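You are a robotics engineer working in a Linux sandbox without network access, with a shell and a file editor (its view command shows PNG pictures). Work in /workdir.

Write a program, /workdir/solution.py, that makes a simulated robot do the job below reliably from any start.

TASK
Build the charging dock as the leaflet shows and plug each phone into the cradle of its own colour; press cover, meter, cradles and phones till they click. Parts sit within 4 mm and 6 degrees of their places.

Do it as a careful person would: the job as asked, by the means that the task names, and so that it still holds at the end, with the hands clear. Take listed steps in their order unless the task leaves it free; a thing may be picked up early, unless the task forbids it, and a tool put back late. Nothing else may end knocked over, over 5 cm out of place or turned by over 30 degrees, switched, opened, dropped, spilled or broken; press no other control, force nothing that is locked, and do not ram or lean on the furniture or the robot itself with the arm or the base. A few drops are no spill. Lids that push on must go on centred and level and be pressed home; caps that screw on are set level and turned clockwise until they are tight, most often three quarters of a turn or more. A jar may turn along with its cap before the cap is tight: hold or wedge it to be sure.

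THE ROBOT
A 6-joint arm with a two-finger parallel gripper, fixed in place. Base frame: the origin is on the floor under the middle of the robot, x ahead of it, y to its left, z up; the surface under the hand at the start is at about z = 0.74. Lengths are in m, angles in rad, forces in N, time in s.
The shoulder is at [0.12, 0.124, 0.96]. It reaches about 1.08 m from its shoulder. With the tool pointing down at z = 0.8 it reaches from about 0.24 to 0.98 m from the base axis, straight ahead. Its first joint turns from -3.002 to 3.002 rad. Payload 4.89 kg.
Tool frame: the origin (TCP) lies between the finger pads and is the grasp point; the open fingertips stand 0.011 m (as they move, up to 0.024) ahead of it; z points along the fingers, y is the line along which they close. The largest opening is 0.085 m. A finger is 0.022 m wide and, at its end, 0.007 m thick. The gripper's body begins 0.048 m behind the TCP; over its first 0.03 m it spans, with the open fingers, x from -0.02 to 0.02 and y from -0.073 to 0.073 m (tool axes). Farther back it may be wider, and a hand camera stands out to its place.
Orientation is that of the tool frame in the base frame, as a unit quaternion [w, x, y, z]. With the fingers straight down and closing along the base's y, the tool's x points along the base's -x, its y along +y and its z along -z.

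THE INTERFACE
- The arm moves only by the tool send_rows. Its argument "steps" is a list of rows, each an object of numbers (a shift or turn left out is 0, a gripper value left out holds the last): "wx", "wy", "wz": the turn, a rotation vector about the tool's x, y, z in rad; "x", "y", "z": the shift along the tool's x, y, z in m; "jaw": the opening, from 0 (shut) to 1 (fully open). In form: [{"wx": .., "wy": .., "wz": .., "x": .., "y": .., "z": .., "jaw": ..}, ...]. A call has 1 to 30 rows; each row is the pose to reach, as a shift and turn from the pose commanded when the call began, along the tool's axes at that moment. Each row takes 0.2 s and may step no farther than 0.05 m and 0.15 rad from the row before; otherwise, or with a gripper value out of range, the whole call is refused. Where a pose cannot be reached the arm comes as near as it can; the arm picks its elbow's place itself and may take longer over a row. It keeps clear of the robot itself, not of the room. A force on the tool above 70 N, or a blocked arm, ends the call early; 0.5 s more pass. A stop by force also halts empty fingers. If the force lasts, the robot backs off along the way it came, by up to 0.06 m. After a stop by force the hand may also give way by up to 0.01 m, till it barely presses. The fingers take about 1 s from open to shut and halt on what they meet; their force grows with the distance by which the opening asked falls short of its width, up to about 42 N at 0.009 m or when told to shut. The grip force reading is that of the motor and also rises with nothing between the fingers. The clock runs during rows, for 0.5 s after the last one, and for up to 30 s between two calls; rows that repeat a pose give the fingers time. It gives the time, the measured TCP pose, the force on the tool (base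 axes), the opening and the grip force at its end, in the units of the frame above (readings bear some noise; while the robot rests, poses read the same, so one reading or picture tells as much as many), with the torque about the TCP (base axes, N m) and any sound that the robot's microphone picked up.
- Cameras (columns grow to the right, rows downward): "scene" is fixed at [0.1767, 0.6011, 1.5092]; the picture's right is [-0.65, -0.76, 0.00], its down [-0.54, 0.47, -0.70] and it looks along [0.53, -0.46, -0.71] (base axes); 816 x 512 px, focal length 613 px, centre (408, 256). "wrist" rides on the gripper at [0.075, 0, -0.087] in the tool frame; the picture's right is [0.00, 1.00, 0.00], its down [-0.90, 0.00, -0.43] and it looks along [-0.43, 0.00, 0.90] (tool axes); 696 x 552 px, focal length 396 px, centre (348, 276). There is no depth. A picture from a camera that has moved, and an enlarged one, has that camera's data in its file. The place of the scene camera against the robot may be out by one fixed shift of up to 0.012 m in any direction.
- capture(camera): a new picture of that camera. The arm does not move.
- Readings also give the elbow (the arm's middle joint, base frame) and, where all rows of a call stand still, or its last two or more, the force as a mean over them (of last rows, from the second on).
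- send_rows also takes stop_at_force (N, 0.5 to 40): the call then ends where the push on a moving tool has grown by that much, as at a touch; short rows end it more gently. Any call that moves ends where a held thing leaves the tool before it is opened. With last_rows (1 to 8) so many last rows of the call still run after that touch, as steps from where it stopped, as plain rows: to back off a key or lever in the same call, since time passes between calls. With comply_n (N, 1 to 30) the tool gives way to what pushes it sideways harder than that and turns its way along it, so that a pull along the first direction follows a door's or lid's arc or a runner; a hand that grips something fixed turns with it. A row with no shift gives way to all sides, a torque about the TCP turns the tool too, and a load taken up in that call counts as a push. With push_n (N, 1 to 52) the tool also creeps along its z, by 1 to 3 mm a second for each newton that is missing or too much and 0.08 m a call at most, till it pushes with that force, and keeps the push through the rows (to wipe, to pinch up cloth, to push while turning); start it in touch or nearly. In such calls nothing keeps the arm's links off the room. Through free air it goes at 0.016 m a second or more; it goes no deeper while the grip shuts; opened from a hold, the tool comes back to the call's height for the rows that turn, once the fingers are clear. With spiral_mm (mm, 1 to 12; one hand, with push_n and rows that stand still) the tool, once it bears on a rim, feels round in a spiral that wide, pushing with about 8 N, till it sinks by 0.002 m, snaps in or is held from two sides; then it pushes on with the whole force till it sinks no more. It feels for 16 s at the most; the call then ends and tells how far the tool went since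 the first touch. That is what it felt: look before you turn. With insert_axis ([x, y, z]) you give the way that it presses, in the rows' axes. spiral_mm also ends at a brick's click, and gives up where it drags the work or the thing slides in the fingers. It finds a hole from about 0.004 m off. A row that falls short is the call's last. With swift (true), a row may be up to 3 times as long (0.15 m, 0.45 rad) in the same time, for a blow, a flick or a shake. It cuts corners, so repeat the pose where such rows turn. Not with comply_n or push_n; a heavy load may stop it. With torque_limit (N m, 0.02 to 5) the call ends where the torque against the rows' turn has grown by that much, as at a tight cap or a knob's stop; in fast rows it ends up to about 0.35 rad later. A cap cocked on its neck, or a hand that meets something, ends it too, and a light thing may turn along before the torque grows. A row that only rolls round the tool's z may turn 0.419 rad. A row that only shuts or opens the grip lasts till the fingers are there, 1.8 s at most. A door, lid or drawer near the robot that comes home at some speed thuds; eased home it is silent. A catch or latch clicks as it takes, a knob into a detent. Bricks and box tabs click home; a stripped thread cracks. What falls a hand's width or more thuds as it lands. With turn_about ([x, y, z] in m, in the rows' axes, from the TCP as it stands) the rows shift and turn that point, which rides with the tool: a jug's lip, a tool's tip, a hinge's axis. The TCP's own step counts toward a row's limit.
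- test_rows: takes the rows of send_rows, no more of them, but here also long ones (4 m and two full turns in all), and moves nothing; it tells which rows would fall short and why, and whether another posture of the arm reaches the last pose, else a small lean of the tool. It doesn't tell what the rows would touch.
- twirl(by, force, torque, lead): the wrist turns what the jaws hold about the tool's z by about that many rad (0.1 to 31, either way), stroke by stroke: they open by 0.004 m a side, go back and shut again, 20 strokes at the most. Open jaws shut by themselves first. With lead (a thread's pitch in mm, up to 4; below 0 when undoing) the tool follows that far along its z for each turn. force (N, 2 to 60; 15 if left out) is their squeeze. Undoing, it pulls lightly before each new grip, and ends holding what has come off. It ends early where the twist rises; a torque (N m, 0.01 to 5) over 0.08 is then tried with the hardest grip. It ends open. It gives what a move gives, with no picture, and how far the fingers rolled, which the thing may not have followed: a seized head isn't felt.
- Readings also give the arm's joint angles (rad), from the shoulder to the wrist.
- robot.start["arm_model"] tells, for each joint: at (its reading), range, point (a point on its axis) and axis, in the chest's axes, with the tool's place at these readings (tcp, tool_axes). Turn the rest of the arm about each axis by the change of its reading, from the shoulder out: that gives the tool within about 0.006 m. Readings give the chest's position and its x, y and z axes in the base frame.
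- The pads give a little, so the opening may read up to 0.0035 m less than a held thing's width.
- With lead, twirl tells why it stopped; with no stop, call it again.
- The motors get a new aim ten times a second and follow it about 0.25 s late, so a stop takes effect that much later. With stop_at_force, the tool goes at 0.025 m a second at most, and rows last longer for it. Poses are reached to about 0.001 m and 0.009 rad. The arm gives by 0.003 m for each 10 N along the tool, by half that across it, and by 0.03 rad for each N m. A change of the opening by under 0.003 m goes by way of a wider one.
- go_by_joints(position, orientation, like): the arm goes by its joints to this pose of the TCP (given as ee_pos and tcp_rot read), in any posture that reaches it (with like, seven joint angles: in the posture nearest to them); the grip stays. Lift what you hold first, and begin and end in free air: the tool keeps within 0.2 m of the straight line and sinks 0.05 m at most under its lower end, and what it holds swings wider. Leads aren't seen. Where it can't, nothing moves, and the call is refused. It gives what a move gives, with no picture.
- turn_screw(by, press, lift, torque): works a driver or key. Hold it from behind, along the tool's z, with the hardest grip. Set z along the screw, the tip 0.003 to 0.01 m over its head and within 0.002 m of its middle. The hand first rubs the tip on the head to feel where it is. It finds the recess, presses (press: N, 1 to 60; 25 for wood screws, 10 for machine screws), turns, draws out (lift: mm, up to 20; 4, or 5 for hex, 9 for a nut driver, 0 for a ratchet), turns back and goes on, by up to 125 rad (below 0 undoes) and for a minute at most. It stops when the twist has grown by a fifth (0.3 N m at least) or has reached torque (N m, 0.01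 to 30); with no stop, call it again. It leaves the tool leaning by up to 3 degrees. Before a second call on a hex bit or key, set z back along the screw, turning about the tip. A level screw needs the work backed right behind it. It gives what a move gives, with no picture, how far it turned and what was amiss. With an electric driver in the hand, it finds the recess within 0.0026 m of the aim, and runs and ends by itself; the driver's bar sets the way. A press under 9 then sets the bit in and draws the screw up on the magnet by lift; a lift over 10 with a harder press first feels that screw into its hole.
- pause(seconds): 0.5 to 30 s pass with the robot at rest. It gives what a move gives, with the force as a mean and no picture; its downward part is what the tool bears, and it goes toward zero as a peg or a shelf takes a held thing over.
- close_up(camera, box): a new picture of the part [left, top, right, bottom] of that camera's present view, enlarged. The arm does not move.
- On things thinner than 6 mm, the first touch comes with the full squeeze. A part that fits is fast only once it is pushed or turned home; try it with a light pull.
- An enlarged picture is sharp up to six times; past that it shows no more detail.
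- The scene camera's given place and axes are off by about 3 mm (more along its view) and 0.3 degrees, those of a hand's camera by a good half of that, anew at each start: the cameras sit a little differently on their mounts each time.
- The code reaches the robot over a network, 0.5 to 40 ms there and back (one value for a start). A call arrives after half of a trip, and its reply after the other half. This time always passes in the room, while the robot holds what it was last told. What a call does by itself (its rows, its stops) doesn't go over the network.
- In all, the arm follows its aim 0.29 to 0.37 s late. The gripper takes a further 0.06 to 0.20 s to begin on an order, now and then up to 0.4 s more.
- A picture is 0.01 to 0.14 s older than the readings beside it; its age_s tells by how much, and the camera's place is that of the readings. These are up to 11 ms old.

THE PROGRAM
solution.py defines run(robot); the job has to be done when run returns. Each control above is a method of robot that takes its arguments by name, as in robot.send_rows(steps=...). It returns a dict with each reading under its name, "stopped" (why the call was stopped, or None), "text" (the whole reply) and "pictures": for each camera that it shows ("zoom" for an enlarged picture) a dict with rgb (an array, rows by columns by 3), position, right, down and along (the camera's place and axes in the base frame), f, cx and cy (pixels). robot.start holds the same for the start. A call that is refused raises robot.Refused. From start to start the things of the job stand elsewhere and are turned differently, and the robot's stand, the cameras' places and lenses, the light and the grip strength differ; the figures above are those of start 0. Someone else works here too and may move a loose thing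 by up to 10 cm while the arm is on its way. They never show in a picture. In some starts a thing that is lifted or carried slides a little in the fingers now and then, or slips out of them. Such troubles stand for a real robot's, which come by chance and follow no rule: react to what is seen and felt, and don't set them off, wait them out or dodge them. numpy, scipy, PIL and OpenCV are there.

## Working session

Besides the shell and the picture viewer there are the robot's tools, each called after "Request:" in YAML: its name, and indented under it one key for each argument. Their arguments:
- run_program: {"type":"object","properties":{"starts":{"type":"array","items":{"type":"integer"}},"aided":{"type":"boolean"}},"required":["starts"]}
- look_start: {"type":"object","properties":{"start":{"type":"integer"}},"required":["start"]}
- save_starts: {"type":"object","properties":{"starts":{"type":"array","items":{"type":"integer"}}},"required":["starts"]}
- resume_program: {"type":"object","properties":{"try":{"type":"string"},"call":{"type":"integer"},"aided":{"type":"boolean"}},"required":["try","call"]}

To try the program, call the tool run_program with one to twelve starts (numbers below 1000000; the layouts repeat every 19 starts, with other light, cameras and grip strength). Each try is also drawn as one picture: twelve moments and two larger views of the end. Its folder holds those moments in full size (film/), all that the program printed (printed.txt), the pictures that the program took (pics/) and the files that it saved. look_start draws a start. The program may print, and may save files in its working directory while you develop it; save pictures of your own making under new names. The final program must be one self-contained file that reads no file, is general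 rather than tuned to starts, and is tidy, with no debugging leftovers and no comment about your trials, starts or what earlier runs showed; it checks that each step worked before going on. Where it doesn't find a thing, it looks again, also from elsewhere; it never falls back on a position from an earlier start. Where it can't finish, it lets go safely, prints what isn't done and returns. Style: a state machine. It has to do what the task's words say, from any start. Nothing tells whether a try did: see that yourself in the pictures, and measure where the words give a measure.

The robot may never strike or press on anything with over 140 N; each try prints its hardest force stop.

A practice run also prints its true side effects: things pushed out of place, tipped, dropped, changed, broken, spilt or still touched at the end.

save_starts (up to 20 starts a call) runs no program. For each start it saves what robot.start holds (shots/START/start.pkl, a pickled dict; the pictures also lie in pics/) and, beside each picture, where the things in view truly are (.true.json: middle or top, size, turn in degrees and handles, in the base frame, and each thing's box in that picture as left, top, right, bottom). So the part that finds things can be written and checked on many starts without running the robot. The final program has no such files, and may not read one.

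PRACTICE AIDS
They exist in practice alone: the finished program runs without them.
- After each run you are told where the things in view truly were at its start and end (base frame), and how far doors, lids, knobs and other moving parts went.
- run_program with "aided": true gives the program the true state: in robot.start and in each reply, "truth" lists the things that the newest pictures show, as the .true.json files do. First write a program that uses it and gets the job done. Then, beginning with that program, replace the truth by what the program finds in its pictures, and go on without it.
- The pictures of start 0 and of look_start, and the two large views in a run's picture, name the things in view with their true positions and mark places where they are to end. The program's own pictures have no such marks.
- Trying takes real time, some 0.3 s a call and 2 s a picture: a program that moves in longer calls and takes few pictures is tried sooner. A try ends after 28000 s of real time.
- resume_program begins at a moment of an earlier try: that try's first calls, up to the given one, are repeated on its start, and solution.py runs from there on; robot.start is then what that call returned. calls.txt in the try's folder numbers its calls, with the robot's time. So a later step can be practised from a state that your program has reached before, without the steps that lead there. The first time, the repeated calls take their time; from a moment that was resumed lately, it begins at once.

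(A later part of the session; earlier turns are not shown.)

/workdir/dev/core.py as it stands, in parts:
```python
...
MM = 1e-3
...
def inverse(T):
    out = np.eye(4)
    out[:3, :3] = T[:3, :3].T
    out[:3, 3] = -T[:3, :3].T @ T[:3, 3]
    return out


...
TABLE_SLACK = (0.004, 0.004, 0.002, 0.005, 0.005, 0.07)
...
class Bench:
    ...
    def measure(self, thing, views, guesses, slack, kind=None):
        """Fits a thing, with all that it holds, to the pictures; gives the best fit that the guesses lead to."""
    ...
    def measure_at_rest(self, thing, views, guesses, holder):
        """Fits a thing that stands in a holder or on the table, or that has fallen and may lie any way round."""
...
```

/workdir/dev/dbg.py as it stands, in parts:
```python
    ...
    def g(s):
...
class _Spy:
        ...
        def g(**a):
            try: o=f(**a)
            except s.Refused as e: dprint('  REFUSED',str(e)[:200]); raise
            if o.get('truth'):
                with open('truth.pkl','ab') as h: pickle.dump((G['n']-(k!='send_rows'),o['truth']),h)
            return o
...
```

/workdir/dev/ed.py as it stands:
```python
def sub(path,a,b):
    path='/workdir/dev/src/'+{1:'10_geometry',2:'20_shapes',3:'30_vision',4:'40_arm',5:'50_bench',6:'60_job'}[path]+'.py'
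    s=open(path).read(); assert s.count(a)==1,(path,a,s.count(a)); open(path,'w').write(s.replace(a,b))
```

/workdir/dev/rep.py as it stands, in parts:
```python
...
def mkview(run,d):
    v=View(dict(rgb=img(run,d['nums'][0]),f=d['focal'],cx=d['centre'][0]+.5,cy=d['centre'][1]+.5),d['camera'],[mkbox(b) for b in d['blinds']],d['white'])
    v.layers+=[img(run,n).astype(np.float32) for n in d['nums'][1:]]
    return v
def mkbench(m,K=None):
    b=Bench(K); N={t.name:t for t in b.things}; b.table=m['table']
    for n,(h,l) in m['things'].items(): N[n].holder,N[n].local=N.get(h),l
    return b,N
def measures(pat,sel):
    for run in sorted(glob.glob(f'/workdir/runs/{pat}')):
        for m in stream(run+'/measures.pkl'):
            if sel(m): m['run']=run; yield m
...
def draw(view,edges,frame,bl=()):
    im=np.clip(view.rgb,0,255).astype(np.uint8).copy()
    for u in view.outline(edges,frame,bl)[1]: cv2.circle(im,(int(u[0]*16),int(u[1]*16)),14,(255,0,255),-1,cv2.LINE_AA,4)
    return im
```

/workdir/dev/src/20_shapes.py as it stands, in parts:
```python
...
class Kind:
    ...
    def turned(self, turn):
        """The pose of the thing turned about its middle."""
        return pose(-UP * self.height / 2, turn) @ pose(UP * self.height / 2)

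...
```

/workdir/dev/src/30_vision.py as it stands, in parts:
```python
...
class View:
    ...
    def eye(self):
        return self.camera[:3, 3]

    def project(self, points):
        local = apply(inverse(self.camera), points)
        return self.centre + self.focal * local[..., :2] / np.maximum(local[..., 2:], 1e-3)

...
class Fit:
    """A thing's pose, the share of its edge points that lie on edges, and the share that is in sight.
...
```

```bash
cd /workdir/dev; cat t_var.py; cat mk.sh; cat dbg.py; cat exp11.py; cat rep.py
```

```text
from rep import *
import sys
last=None
for m in measures(sys.argv[1],lambda m:m.get('allround') and m['thing'] in sys.argv[2:]):
    key=(m['run'],m['views'][0]['nums'][0])
    if key==last: continue
    last=key
    b,N=mkbench(m); p=N[m['thing']]; p.fallen=True; views=[mkview(m['run'],d) for d in m['views']]; kind=p.kind.all_round; g=m['guess']
    turns=[kind.turned(t) for t in (np.zeros(3),*math.pi*np.eye(3))][:2 if kind.symmetric else 4]
    fs=[b.measure(p,views,[g@t],(*0.005 - 0.004 * abs(g[2, :3]), 0.05, 0.05, 0.05),kind) for t in turns]
    print(m['run'][-11:],m['name'][:4],p.name[:6],g[2,:3].round().astype(int),(fs[0].frame-g)[:3,3]*1000,'|'.join('s%.2f ev %.2f'%(f.support,f.seen*(f.support-.35)+f.merit/8) for f in fs))
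cd /workdir/dev; cat src/*.py > core.py; cat core.py dbg.py "$@" > ../solution.py; python -m py_compile ../solution.py

import pickle,time as _time,os,builtins,copy
def dprint(*a):
    with open('log.txt','a') as f: builtins.print(*[' '.join(str(x).split()) if not isinstance(x,str) else x for x in a],file=f)
np.set_printoptions(suppress=True,linewidth=170,precision=1)
STD={'stopped','time','ee_pos','tcp_rot','wrist_force','torque','grip_width','gripper_force','joint angles','elbow',"joints allow a turn about the tool's z of",'chest position','chest axes','text','pictures','truth','mean force'}
_read=Arm.read
G={'t':0,'n':0,'pic':0,'job':None,'state':'','nums':{}}
def _rd(s,o):
    _read(s,o); s.reply=o; G['t']=o['time']; G['n']+=1
    ex=[l[:150] for l in o['text'].split('\n') if l.split(':')[0] not in STD]
    if o['stopped']: ex.append('STOPPED '+str(o['stopped'])[:150])
    if ex: dprint('  >>',G['n']-1,ex)
Arm.read=_rd
def tw(T): return twist(T)*1000
def draw(view,edges,frame,bl,name):
    im=np.clip(view.rgb,0,255).astype(np.uint8).copy()
    for u in view.outline(edges,frame,bl)[1]: cv2.circle(im,(int(u[0]*16),int(u[1]*16)),14,(255,0,255),-1,cv2.LINE_AA,4)
    cv2.imwrite(name,im[...,::-1],[cv2.IMWRITE_JPEG_QUALITY,85])
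_look=Arm.look
def _lk(s,window=None):
    G['n']+=1; v=_look(s,window); G['nums'][id(v.rgb)]=G['n']-1; return v
Arm.look=_lk
_fit=fit_edges
def fit_edges(views,edges,guess,slack,blinds,*a,mount_slack=0.0):
    f=_fit(views,edges,guess,slack,blinds,*a,mount_slack=mount_slack); G['last']=(edges,blinds)
    if mount_slack: dprint('  calib',len(views),tw(f.mount),'%.2f'%f.support,tw(f.frame))
    return f
def plain(b): return {t.name:(t.holder.name if t.holder else None,t.local) for t in b.things}
def boxp(b): return (b.frame,b.half)
def viewp(v): return dict(nums=[G['nums'].get(id(l)) for l in v.layers],focal=v.focal,centre=v.centre,camera=v.camera,white=v.white,blinds=[boxp(b) for b in v.blinds])
_measure=Bench.measure
def _ms(s,thing,views,guesses,slack,kind=None):
    f=_measure(s,thing,views,guesses,slack,kind)
    if G['state'] not in('SURVEY','CALIBRATE','SEARCH'):
        guess=guesses[0]
        G['pic']+=1; name='m%03d_%s_%s'%(G['pic'],G['state'],thing.name.replace(' ',''))
        dprint('  fit %s d='%name[:4],thing.name,tw(inverse(guess)@f.frame),'merit %.2f sup %.2f seen %.2f'%(f.merit,f.support,f.seen))
        draw(views[0],G['last'][0],f.frame,G['last'][1],name+'.jpg')
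        with open('measures.pkl','ab') as o: pickle.dump(dict(name=name,thing=thing.name,things=plain(s),table=s.table,views=[viewp(v) for v in views],guess=guess,guesses=guesses,slack=np.array(slack),fit=f.frame,tool=G['job'].arm.tool,allround=bool(kind)),o)
    return f
Bench.measure=_ms
_rummage=Bench.rummage
def _ru(s,part,views,spot):
    with open('rummage.pkl','ab') as o: pickle.dump(dict(n=G['n'],thing=part.name,things=plain(s),table=s.table,views=[viewp(v) for v in views],spot=spot),o)
    r=_rummage(s,part,views,spot); dprint('  rummage',part.name,len(views),r,*((apply(part.frame,(0,0,-part.kind.height/2))*1000,part.frame[2,:3]*100) if r else ())); return r
Bench.rummage=_ru
_search=Bench.search
def _se(s,thing,views,level):
    r=_search(s,thing,views,level)
    if not r or G['state']=='SEARCH':
        dprint('  search',thing.name,r,thing.frame[:3,3]*1000 if r else '')
        with open('searches.pkl','ab') as o: pickle.dump(dict(n=G['n'],thing=thing.name,things=plain(s),table=s.table,views=[viewp(v) for v in views]),o)
    return r
Bench.search=_se
_send=Arm.send
def _sd(s,poses,opening=None,**k):
    r=_send(s,poses,opening,**k); j=G['job']
    if G['state'] in('AIM','INSERT','PRESS') and j.holding and opening is None:
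        foot=pose((0,0,-j.part.kind.height)); P=j.bench.place_of(j.part)
        e=tw(inverse(P@foot)@s.tool@j.grip.hold@foot@inverse(j.flip)); c=tw(inverse(P@foot)@s.aim@j.grip.hold@foot)
        dprint('  cmd',c[:3],'is',e[:3],e[3:].round().astype(int),'F',s.force@P[:3,:3])
    if G['state'] in('PUSH','PARK'): dprint('  at',s.tool[:3,3]*1000,s.force)
    if G['state'] in('GRASP','PRESS') and opening is not None: dprint('  asked %.1f'%(opening*1000)) if opening else 0
    if G['state'] in('GRASP','PRESS') and opening is not None: dprint('  grip %.1f F %.1f'%(s.opening*1000,s.reply['gripper_force']),s.force)
    return r
Arm.send=_sd
def _wrap(st):
    name=st.name.lower(); f=getattr(Job,name)
    def g(s):
        G['state']=st.name; G['job']=s
        if st.name not in('CHOOSE','RELEASE'): dprint('[%d t=%.0f] %s %s'%(G['n']-1,G['t'],st.name,s.part.name if s.part and st.name=='LOCATE' else ''))
        if st.name in('LOCATE','SEARCH','CARRY'):
            g_=s.grip
            pickle.dump(dict(state=st.name,things=plain(s.bench),table=s.bench.table,mount=s.arm.mount,white=s.arm.white,off=s.arm.camera_offsets,sounds=dict(s.arm.sounds),aim=s.arm.aim,done=[p.name for p in s.done],part=s.part.name,sought=s.sought and s.sought.name,holding=s.holding,flip=s.flip,grip=g_ and dict(vars(g_)),start={k:s.arm.robot.start[k] for k in('arm_model','chest position')}),open('state%d.pkl'%(G['n']-1),'wb'))
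        t0=_time.process_time(); r=f(s); t0=_time.process_time()-t0
        if t0>8: dprint('  cpu %.0f'%t0)
        if st.name=='LOCATE' and s.grip and s.part.known: y,l=split_turn(s.grip.tool_for(s.part.frame)); dprint('  grip w %.0f yaw %.0f roll %.2f pitch %.2f at'%(s.grip.width*1000,y/DEG,l[0],l[1]),s.part.frame[:3,3]*1000,'up',s.part.frame[2,:3]*100,'askew'*bool(s.grip.askew))
        return r
    setattr(Job,name,g)
for _s in State:
    if _s.name!='DONE': _wrap(_s)
class _Spy:
    def __init__(s,r): s._r=r; s.start=r.start; s.Refused=r.Refused; s.seen={}
    def __getattr__(s,k):
        f=getattr(s._r,k)
        def g(**a):
            try: o=f(**a)
            except s.Refused as e: dprint('  REFUSED',str(e)[:200]); raise
            if o.get('truth'):
                with open('truth.pkl','ab') as h: pickle.dump((G['n']-(k!='send_rows'),o['truth']),h)
            return o
        return g
_recover=Bench.recover
def _rc(s,part,views,spot):
    with open('recover.pkl','ab') as o: pickle.dump(dict(n=G['n'],thing=part.name,things=plain(s),table=s.table,views=[viewp(v) for v in views]),o)
    r=_recover(s,part,views,spot); dprint('  recover',part.name,r,part.holder and part.holder.name,part.frame[:3,3]*1000 if r else ''); return r
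Bench.recover=_rc
_listen=Arm.listen
def _li(s,o):
    _listen(s,o)
    if 'pictures' in o and o.get('heard') and ('zoom' in o['pictures'] or 'ee_pos' not in o): dprint('  HEARD in picture',o['heard'])
    if G['state']=='CHECK' and not G.get('keys') and o.get('pictures'): G['keys']=1; dprint('  keys',list(o))
Arm.listen=_li
def run(robot): Job(_Spy(robot)).run()
WANT=globals().get('WANT') or ('power module','cover','meter','purple cradle','blue cradle','green cradle','yellow cradle','red cradle')
X={'skip':set(),'dropped':set()}
def _xc(s):
    if s.holding: return State.CARRY
    part=next((p for p in s.bench.parts if p not in s.done and p.name in WANT and p not in X['skip'] and p.base not in X['skip']),None)
    if part is not s.part:
        if s.part: dprint('  RESULT',s.part.name,'done' if s.part in s.done else 'FAILED',{k.name:v for k,v in s.visits.items() if k.name in('LOCATE','SEARCH','PARK','ALIGN')})
        s.part,s.visits,s.arm.sounds=part,Counter(),Counter()
    if part is None: return State.FINISH
    return State.LOCATE if part.known else State.SURVEY
Job.choose=_xc
_fin=Job.finish
def _xf(s):
    if s.part is None: return _fin(s)
    if s.holding: s.set_down()
    if s.holding: return _fin(s)
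    X['skip'].add(s.part); return State.CHOOSE
Job.finish=_xf
PATIENCE[State.SURVEY]=1
_car=Job.carry
def _xk(s):
    p=s.part
    if p in X['dropped'] or p.name in globals().get('KEEP',()): return _car(s)
    X['dropped'].add(p); rng=np.random.default_rng(int(abs(p.frame[0,3])*1e6))
    h,l=p.holder,p.local; p.put(p.frame); fs=Grip.best_face; Grip.best_face=lambda *a:0
    spots=list(itertools.islice(s.bench.free_spots(p,s.grip),60)); Grip.best_face=fs; p.holder,p.local=h,l
    for k in range(60):
        spot=spots[rng.integers(len(spots))]; a=rng.choice([0,math.pi/2,math.pi,-math.pi/2])+rng.normal()*0.15
        if p.kind is CRADLE or p.kind.size[0]<0.01: a=rng.choice([math.pi/2,-math.pi/2])
        ang=rng.uniform(1.0,1.2) if p.kind.size[0]>0.01 else 0.4
        f=shifted(spot@p.kind.turned(ang*np.array([math.cos(a),math.sin(a),0])),UP*(0.06 if p.kind.size[0]>0.01 else 0.012))
        t=s.grip.tool_for(f)
        if s.arm.kinematics.reaches(t) and s.bench.clearance([t],*s.shape(0.08),0.01)>0.005 and s.go(t):
            s.arm.set_opening(0.085); s.holding=False; s.rise(0.05); dprint('  DROPPED',p.name,f[:3,3]*1000)
            p.fallen=True
            return s.look_for(p,f)
    return _car(s)
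Job.carry=_xk
import pickle,glob,os
from core import *
np.set_printoptions(suppress=True,linewidth=170,precision=1)
def stream(f):
    if not os.path.exists(f): return
    with open(f,'rb') as h:
        while 1:
            try: yield pickle.load(h)
            except EOFError: return
def mkbox(p): return Box(p[0],-p[1],p[1])
@lru_cache
def picmap(run):
    calls=[int(l.split()[0]) for l in open(run+'/calls.txt') if 'capture' in l or 'close_up' in l]
    pics=sorted(glob.glob(run+'/pics/*.png'),key=lambda p:int(os.path.basename(p).split('_')[0]))[2:]
    return dict(zip(calls[::-1],pics[::-1]))
def img(run,n): return cv2.imread(picmap(run)[n])[...,::-1]
def mkview(run,d):
    v=View(dict(rgb=img(run,d['nums'][0]),f=d['focal'],cx=d['centre'][0]+.5,cy=d['centre'][1]+.5),d['camera'],[mkbox(b) for b in d['blinds']],d['white'])
    v.layers+=[img(run,n).astype(np.float32) for n in d['nums'][1:]]
    return v
def mkbench(m,K=None):
    b=Bench(K); N={t.name:t for t in b.things}; b.table=m['table']
    for n,(h,l) in m['things'].items(): N[n].holder,N[n].local=N.get(h),l
    return b,N
def measures(pat,sel):
    for run in sorted(glob.glob(f'/workdir/runs/{pat}')):
        for m in stream(run+'/measures.pkl'):
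            if sel(m): m['run']=run; yield m
def truth(run): return dict(stream(run+'/truth.pkl'))
def draw(view,edges,frame,bl=()):
    im=np.clip(view.rgb,0,255).astype(np.uint8).copy()
    for u in view.outline(edges,frame,bl)[1]: cv2.circle(im,(int(u[0]*16),int(u[1]*16)),14,(255,0,255),-1,cv2.LINE_AA,4)
    return im
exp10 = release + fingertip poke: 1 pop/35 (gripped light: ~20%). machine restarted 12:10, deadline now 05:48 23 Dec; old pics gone
Latch pulls part to NOMINAL pose at snap (released phone leans 4deg, top 10mm off, jumps upright). New flow: release -> CHECK -> PUSH(poke) -> CHECK
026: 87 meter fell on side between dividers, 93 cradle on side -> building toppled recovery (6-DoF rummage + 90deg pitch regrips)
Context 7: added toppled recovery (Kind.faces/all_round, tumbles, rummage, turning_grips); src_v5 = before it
```

```bash
cd /workdir/dev; export OMP_NUM_THREADS=1; cat > /tmp/e.py <<'EOF'
from ed import sub
sub(5,'''        # Only the features of its top tell which way round it lies; where they don't show, the first guess stands.
        kind = thing.kind.all_round
        turns = [kind.turned(turn) for turn in (np.zeros(3), *math.pi * np.eye(3))][:2 if kind.symmetric else 4]
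        fits = [self.measure(thing, views, [guess @ turn], (*0.005 - 0.004 * abs(guess[2, :3]), 0.05, 0.05, 0.05), kind)
                for guess in guesses for turn in turns]
        return max(fits, default=Fit(np.eye(4)),
''','''        kind = thing.kind.all_round
        turns = [kind.turned(turn) for turn in (np.zeros(3), *math.pi * np.eye(3))][:2 if kind.symmetric else 4]
        guesses = [guess @ turn for guess in guesses for turn in turns]
        if not kind.symmetric:
            standing = self.measure(thing, views, [guess for guess in guesses if guess[2, 2] > 0.98], TABLE_SLACK)
            if standing.convincing:
                return standing
        # Only the features of its top tell which way round it lies; where they don't show, the first guess stands.
        fits = [self.measure(thing, views, [guess], (*0.005 - 0.003 * abs(guess[2, :3]), 0.05, 0.05, 0.05), kind)
                for guess in guesses]
        return max(fits, default=Fit(np.eye(4)),
''')
sub(5,"depth = face.size[2] + MM","depth = face.size[2] - 0.3 * MM")
EOF
python /tmp/e.py 2>&1 || PYTHONPATH=. python /tmp/e.py; sh mk.sh; cat > t_var.py <<'EOF'
from rep import *
import sys
last=None
for m in measures(sys.argv[1],lambda m:m.get('allround') and m['thing'] in sys.argv[2:]):
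    key=(m['run'],m['views'][0]['nums'][0])
    if key==last: continue
    last=key
    b,N=mkbench(m); p=N[m['thing']]; p.fallen=True; views=[mkview(m['run'],d) for d in m['views']]; kind=p.kind.all_round; g=m['guess']
    f=b.measure_at_rest(p,views,[g],None)
    print(m['run'][-11:],m['name'][:4],p.name[:6],g[2,:3].round().astype(int),(f.frame-g)[:3,3]*1000,'same' if np.trace((inverse(g)@f.frame)[:3,:3])>2 else 'OTHER','sup %.2f merit %.2f'%(f.support,f.merit),f.convincing)
EOF
python t_var.py '03[01]_*' cover 'power module' meter
```

```text
Traceback (most recent call last):
  File "/tmp/e.py", line 1, in <module>
    from ed import sub
ModuleNotFoundError: No module named 'ed'
030_start87 m002 power  [1 0 0] [-0.4  2.3  0.6] same sup 0.98 merit 0.63 True
030_start87 m006 power  [0 0 1] [1.9 0.8 2.2] same sup 1.00 merit 0.99 True
030_start87 m016 cover [0 0 1] [-0.2 -0.4 -1.4] same sup 0.91 merit 0.90 True
030_start87 m026 meter [ 0  0 -1] [-1.8 -1.4  1.7] same sup 0.95 merit 0.94 True
030_start87 m030 meter [0 1 0] [-0.4  0.   0.6] same sup 0.95 merit 0.95 True
030_start87 m034 meter [0 1 0] [2.2 4.  0.6] same sup 0.98 merit 0.97 True
030_start87 m038 meter [0 1 0] [0.3 1.9 0.3] same sup 0.91 merit 0.90 True
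030_start87 m042 meter [0 1 0] [11.6 12.8  0.3] OTHER sup 0.91 merit 0.90 True
030_start87 m046 meter [0 1 0] [11.3 13.8  0.6] OTHER sup 0.91 merit 0.90 True
030_start87 m050 meter [0 1 0] [12.2 16.2  0.3] OTHER sup 1.00 merit 0.99 True
030_start87 m054 meter [0 1 0] [1.4 3.5 0.5] same sup 0.88 merit 0.88 True
030_start93 m002 power  [0 0 1] [0.2 0.1 0.2] same sup 1.00 merit 0.99 True
030_start93 m006 power  [0 0 1] [  5.9   1.6 -28.2] OTHER sup 0.28 merit 0.10 False
030_start93 m010 power  [ 0  0 -1] [-1.3 -0.4  1.2] same sup 1.00 merit 0.78 True
030_start93 m014 power  [ 0 -1  0] [-1.4 -0.2  2.6] same sup 0.97 merit 0.83 True
030_start93 m018 power  [0 0 1] [ 1.7 -0.2  1.3] same sup 1.00 merit 0.99 True
030_start93 m028 cover [0 0 1] [ 0.1  0.2 -0.3] same sup 0.98 merit 0.97 True
030_start93 m038 meter [0 0 1] [ 0.2 -0.9 -1.8] same sup 0.86 merit 0.84 True
031_start87 m014 meter [ 0  0 -1] [ 1.8  0.9 15.1] OTHER sup 0.76 merit 0.74 True
031_start87 m018 meter [ 0 -1  0] [ 2.3 15.3  1.1] OTHER sup 1.00 merit 0.99 True
031_start87 m022 meter [0 1 0] [-0.5 -1.6  3.5] same sup 1.00 merit 0.99 True
031_start87 m026 meter [ 0 -1  0] [ 3.3 17.7  3.3] OTHER sup 1.00 merit 0.99 True
031_start87 m030 meter [0 1 0] [-0.6 -1.6  3.2] same sup 1.00 merit 0.99 True
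031_start87 m034 meter [ 0 -1  0] [ 3.8 17.6  3.4] OTHER sup 1.00 merit 0.99 True
031_start87 m038 meter [0 1 0] [-1.1 -1.2  3.3] same sup 1.00 merit 0.99 True
031_start87 m042 meter [ 0 -1  0] [ 3.6 17.5  3.6] OTHER sup 1.00 merit 0.99 True
031_start87 m046 meter [0 1 0] [-0.7 -1.4  3.3] same sup 1.00 merit 0.99 True
031_start87 m050 meter [ 0 -1  0] [ 3.3 17.5  3.3] OTHER sup 1.00 merit 0.99 True
031_start87 m054 meter [0 1 0] [-0.6 -1.3  3.2] same sup 1.00 merit 0.99 True
031_start87 m058 meter [ 0 -1  0] [ 3.5 17.5  3.6] OTHER sup 1.00 merit 0.99 True
031_start87 m062 meter [0 1 0] [-0.7 -1.4  3.3] same sup 1.00 merit 0.99 True
031_start87 m066 meter [ 0 -1  0] [ 3.6 17.5  3.3] OTHER sup 1.00 merit 0.99 True
031_start90 m014 meter [-1  0  0] [-0.3 -0.4 -0.5] same sup 0.83 merit 0.62 True
031_start90 m018 meter [-1  0  0] [-15.8   2.5   0.5] OTHER sup 0.00 merit 0.00 False
031_start90 m022 meter [1 0 0] [-0.2  0.  -1. ] OTHER sup 0.96 merit 0.95 True
031_start90 m026 meter [1 0 0] [18.4 -2.5  2.3] OTHER sup 1.00 merit 0.75 True
031_start90 m030 meter [1 0 0] [-2.8  0.2  1.8] OTHER sup 0.96 merit 0.95 True
031_start90 m034 meter [-1  0  0] [ 2.  -0.6  2.3] same sup 0.92 merit 0.91 True
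031_start90 m038 meter [-1  0  0] [-15.9   2.1   0.5] OTHER sup 0.00 merit 0.00 False
031_start90 m042 meter [1 0 0] [-7.8 13.2  0.6] OTHER sup 1.00 merit 0.99 True
031_start90 m046 meter [1 0 0] [ 1.4 -2.4  2.6] OTHER sup 0.97 merit 0.84 True
031_start90 m050 meter [-1  0  0] [-0.9  1.7  1.8] same sup 0.96 merit 0.80 True
031_start90 m054 meter [0 0 1] [ 3.7 -2.2 -1.6] same sup 0.87 merit 0.84 True
```

```bash
cd /workdir/dev; export OMP_NUM_THREADS=1; cat > /tmp/t.py <<'EOF'
from rep import *
ims=[]
for pat,nm in (('031_start87','m014'),('030_start93','m006')):
  for m in measures(pat,lambda m:m['name'].startswith(nm)):
    b,N=mkbench(m); p=N[m['thing']]; p.fallen=True; views=[mkview(m['run'],d) for d in m['views']]; kind=p.kind.all_round; g=m['guess']
    turns=[kind.turned(t) for t in (np.zeros(3),*math.pi*np.eye(3))]
    for t in turns:
        f=b.measure(p,views,[g@t],(*0.005 - 0.003 * abs(g[2, :3]), 0.05, 0.05, 0.05),kind)
        print((g@t)[2,:3].round(),'%.2f %.2f %.2f'%(f.support,f.seen,f.merit),f.seen*(f.support-.35)+f.merit/8, b.measure(p,views,[g@t],TABLE_SLACK).merit)
        c=views[0].project(g[:3,3]).astype(int); im=draw(views[0],kind.edges,f.frame)
        im=np.pad(im,((100,100),(100,100),(0,0)))[c[1]:c[1]+200,c[0]:c[0]+200]
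        ims.append(cv2.resize(im,None,fx=1.5,fy=1.5))
cv2.imwrite('/tmp/s.png',np.vstack([np.hstack(ims[:4]),np.hstack(ims[4:8])])[...,::-1])
EOF
PYTHONPATH=. python /tmp/t.py
```

```text
Traceback (most recent call last):
  File "/tmp/t.py", line 1, in <module>
    from rep import *
  File "/workdir/dev/rep.py", line 2, in <module>
    from core import *
  File "/workdir/dev/core.py", line 13, in <module>
    import cv2
ModuleNotFoundError: No module named 'cv2'
```

View /tmp/s.png

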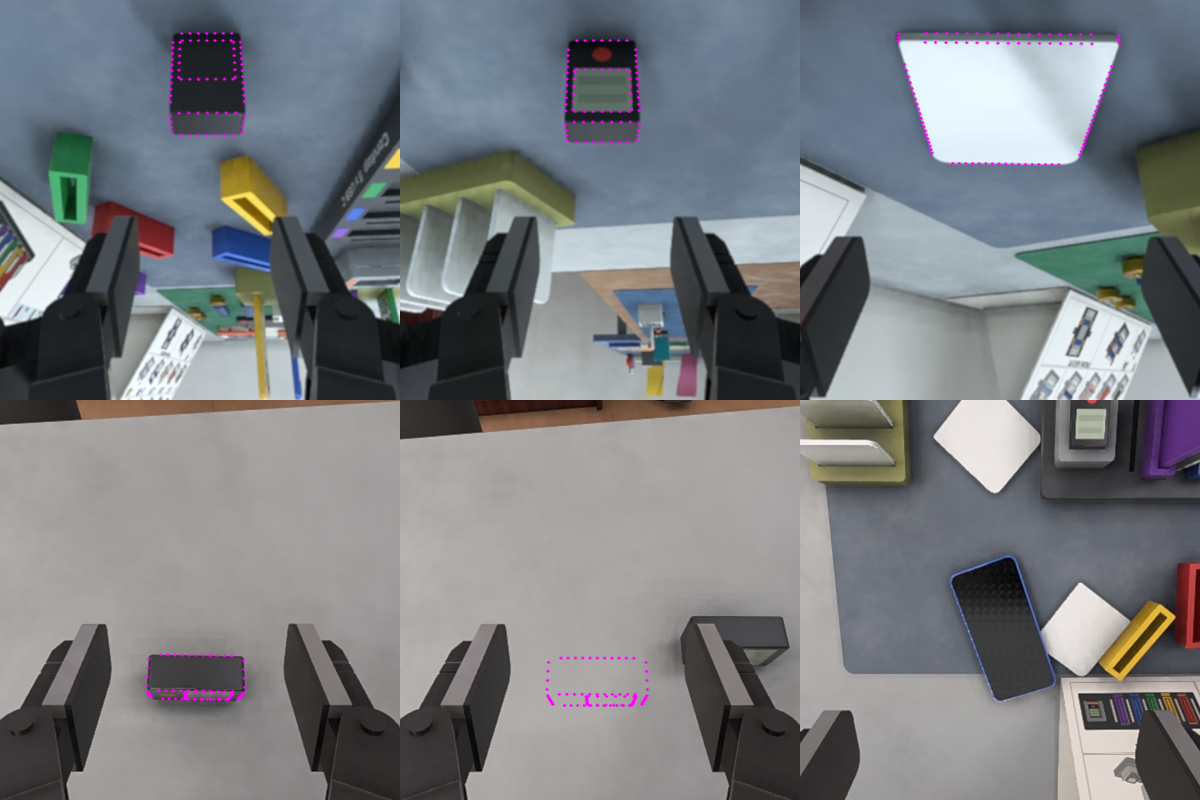

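```bash
cd /workdir/dev; export OMP_NUM_THREADS=1; cp /tmp/t.py t_tmp.py; python t_tmp.py
```

```text
[ 0. -0. -1.] 0.88 0.44 0.88 0.3456519169447557 0.8197560612767679
[0. 0. 1.] 0.80 0.69 0.80 0.41069719688847384 0.7390976214443591
[-0. -0.  1.] 0.68 0.69 0.67 0.31090828100240453 0.10695863935498885
[-0.  0. -1.] 0.88 0.44 0.88 0.3456768756992412 0.8197560612767679
[0. 0. 1.] 0.20 0.65 0.09 -0.08308456441281123 0.025455560443234097
[ 0. -0. -1.] 0.28 0.49 0.10 -0.020448994323634256 0.3351945400238037
[-0.  0. -1.] 0.20 0.49 0.09 -0.059248277364750204 0.3353745937347412
[-0. -0.  1.] 0.22 0.65 0.07 -0.07815579177789692 0.01922394020255471
```

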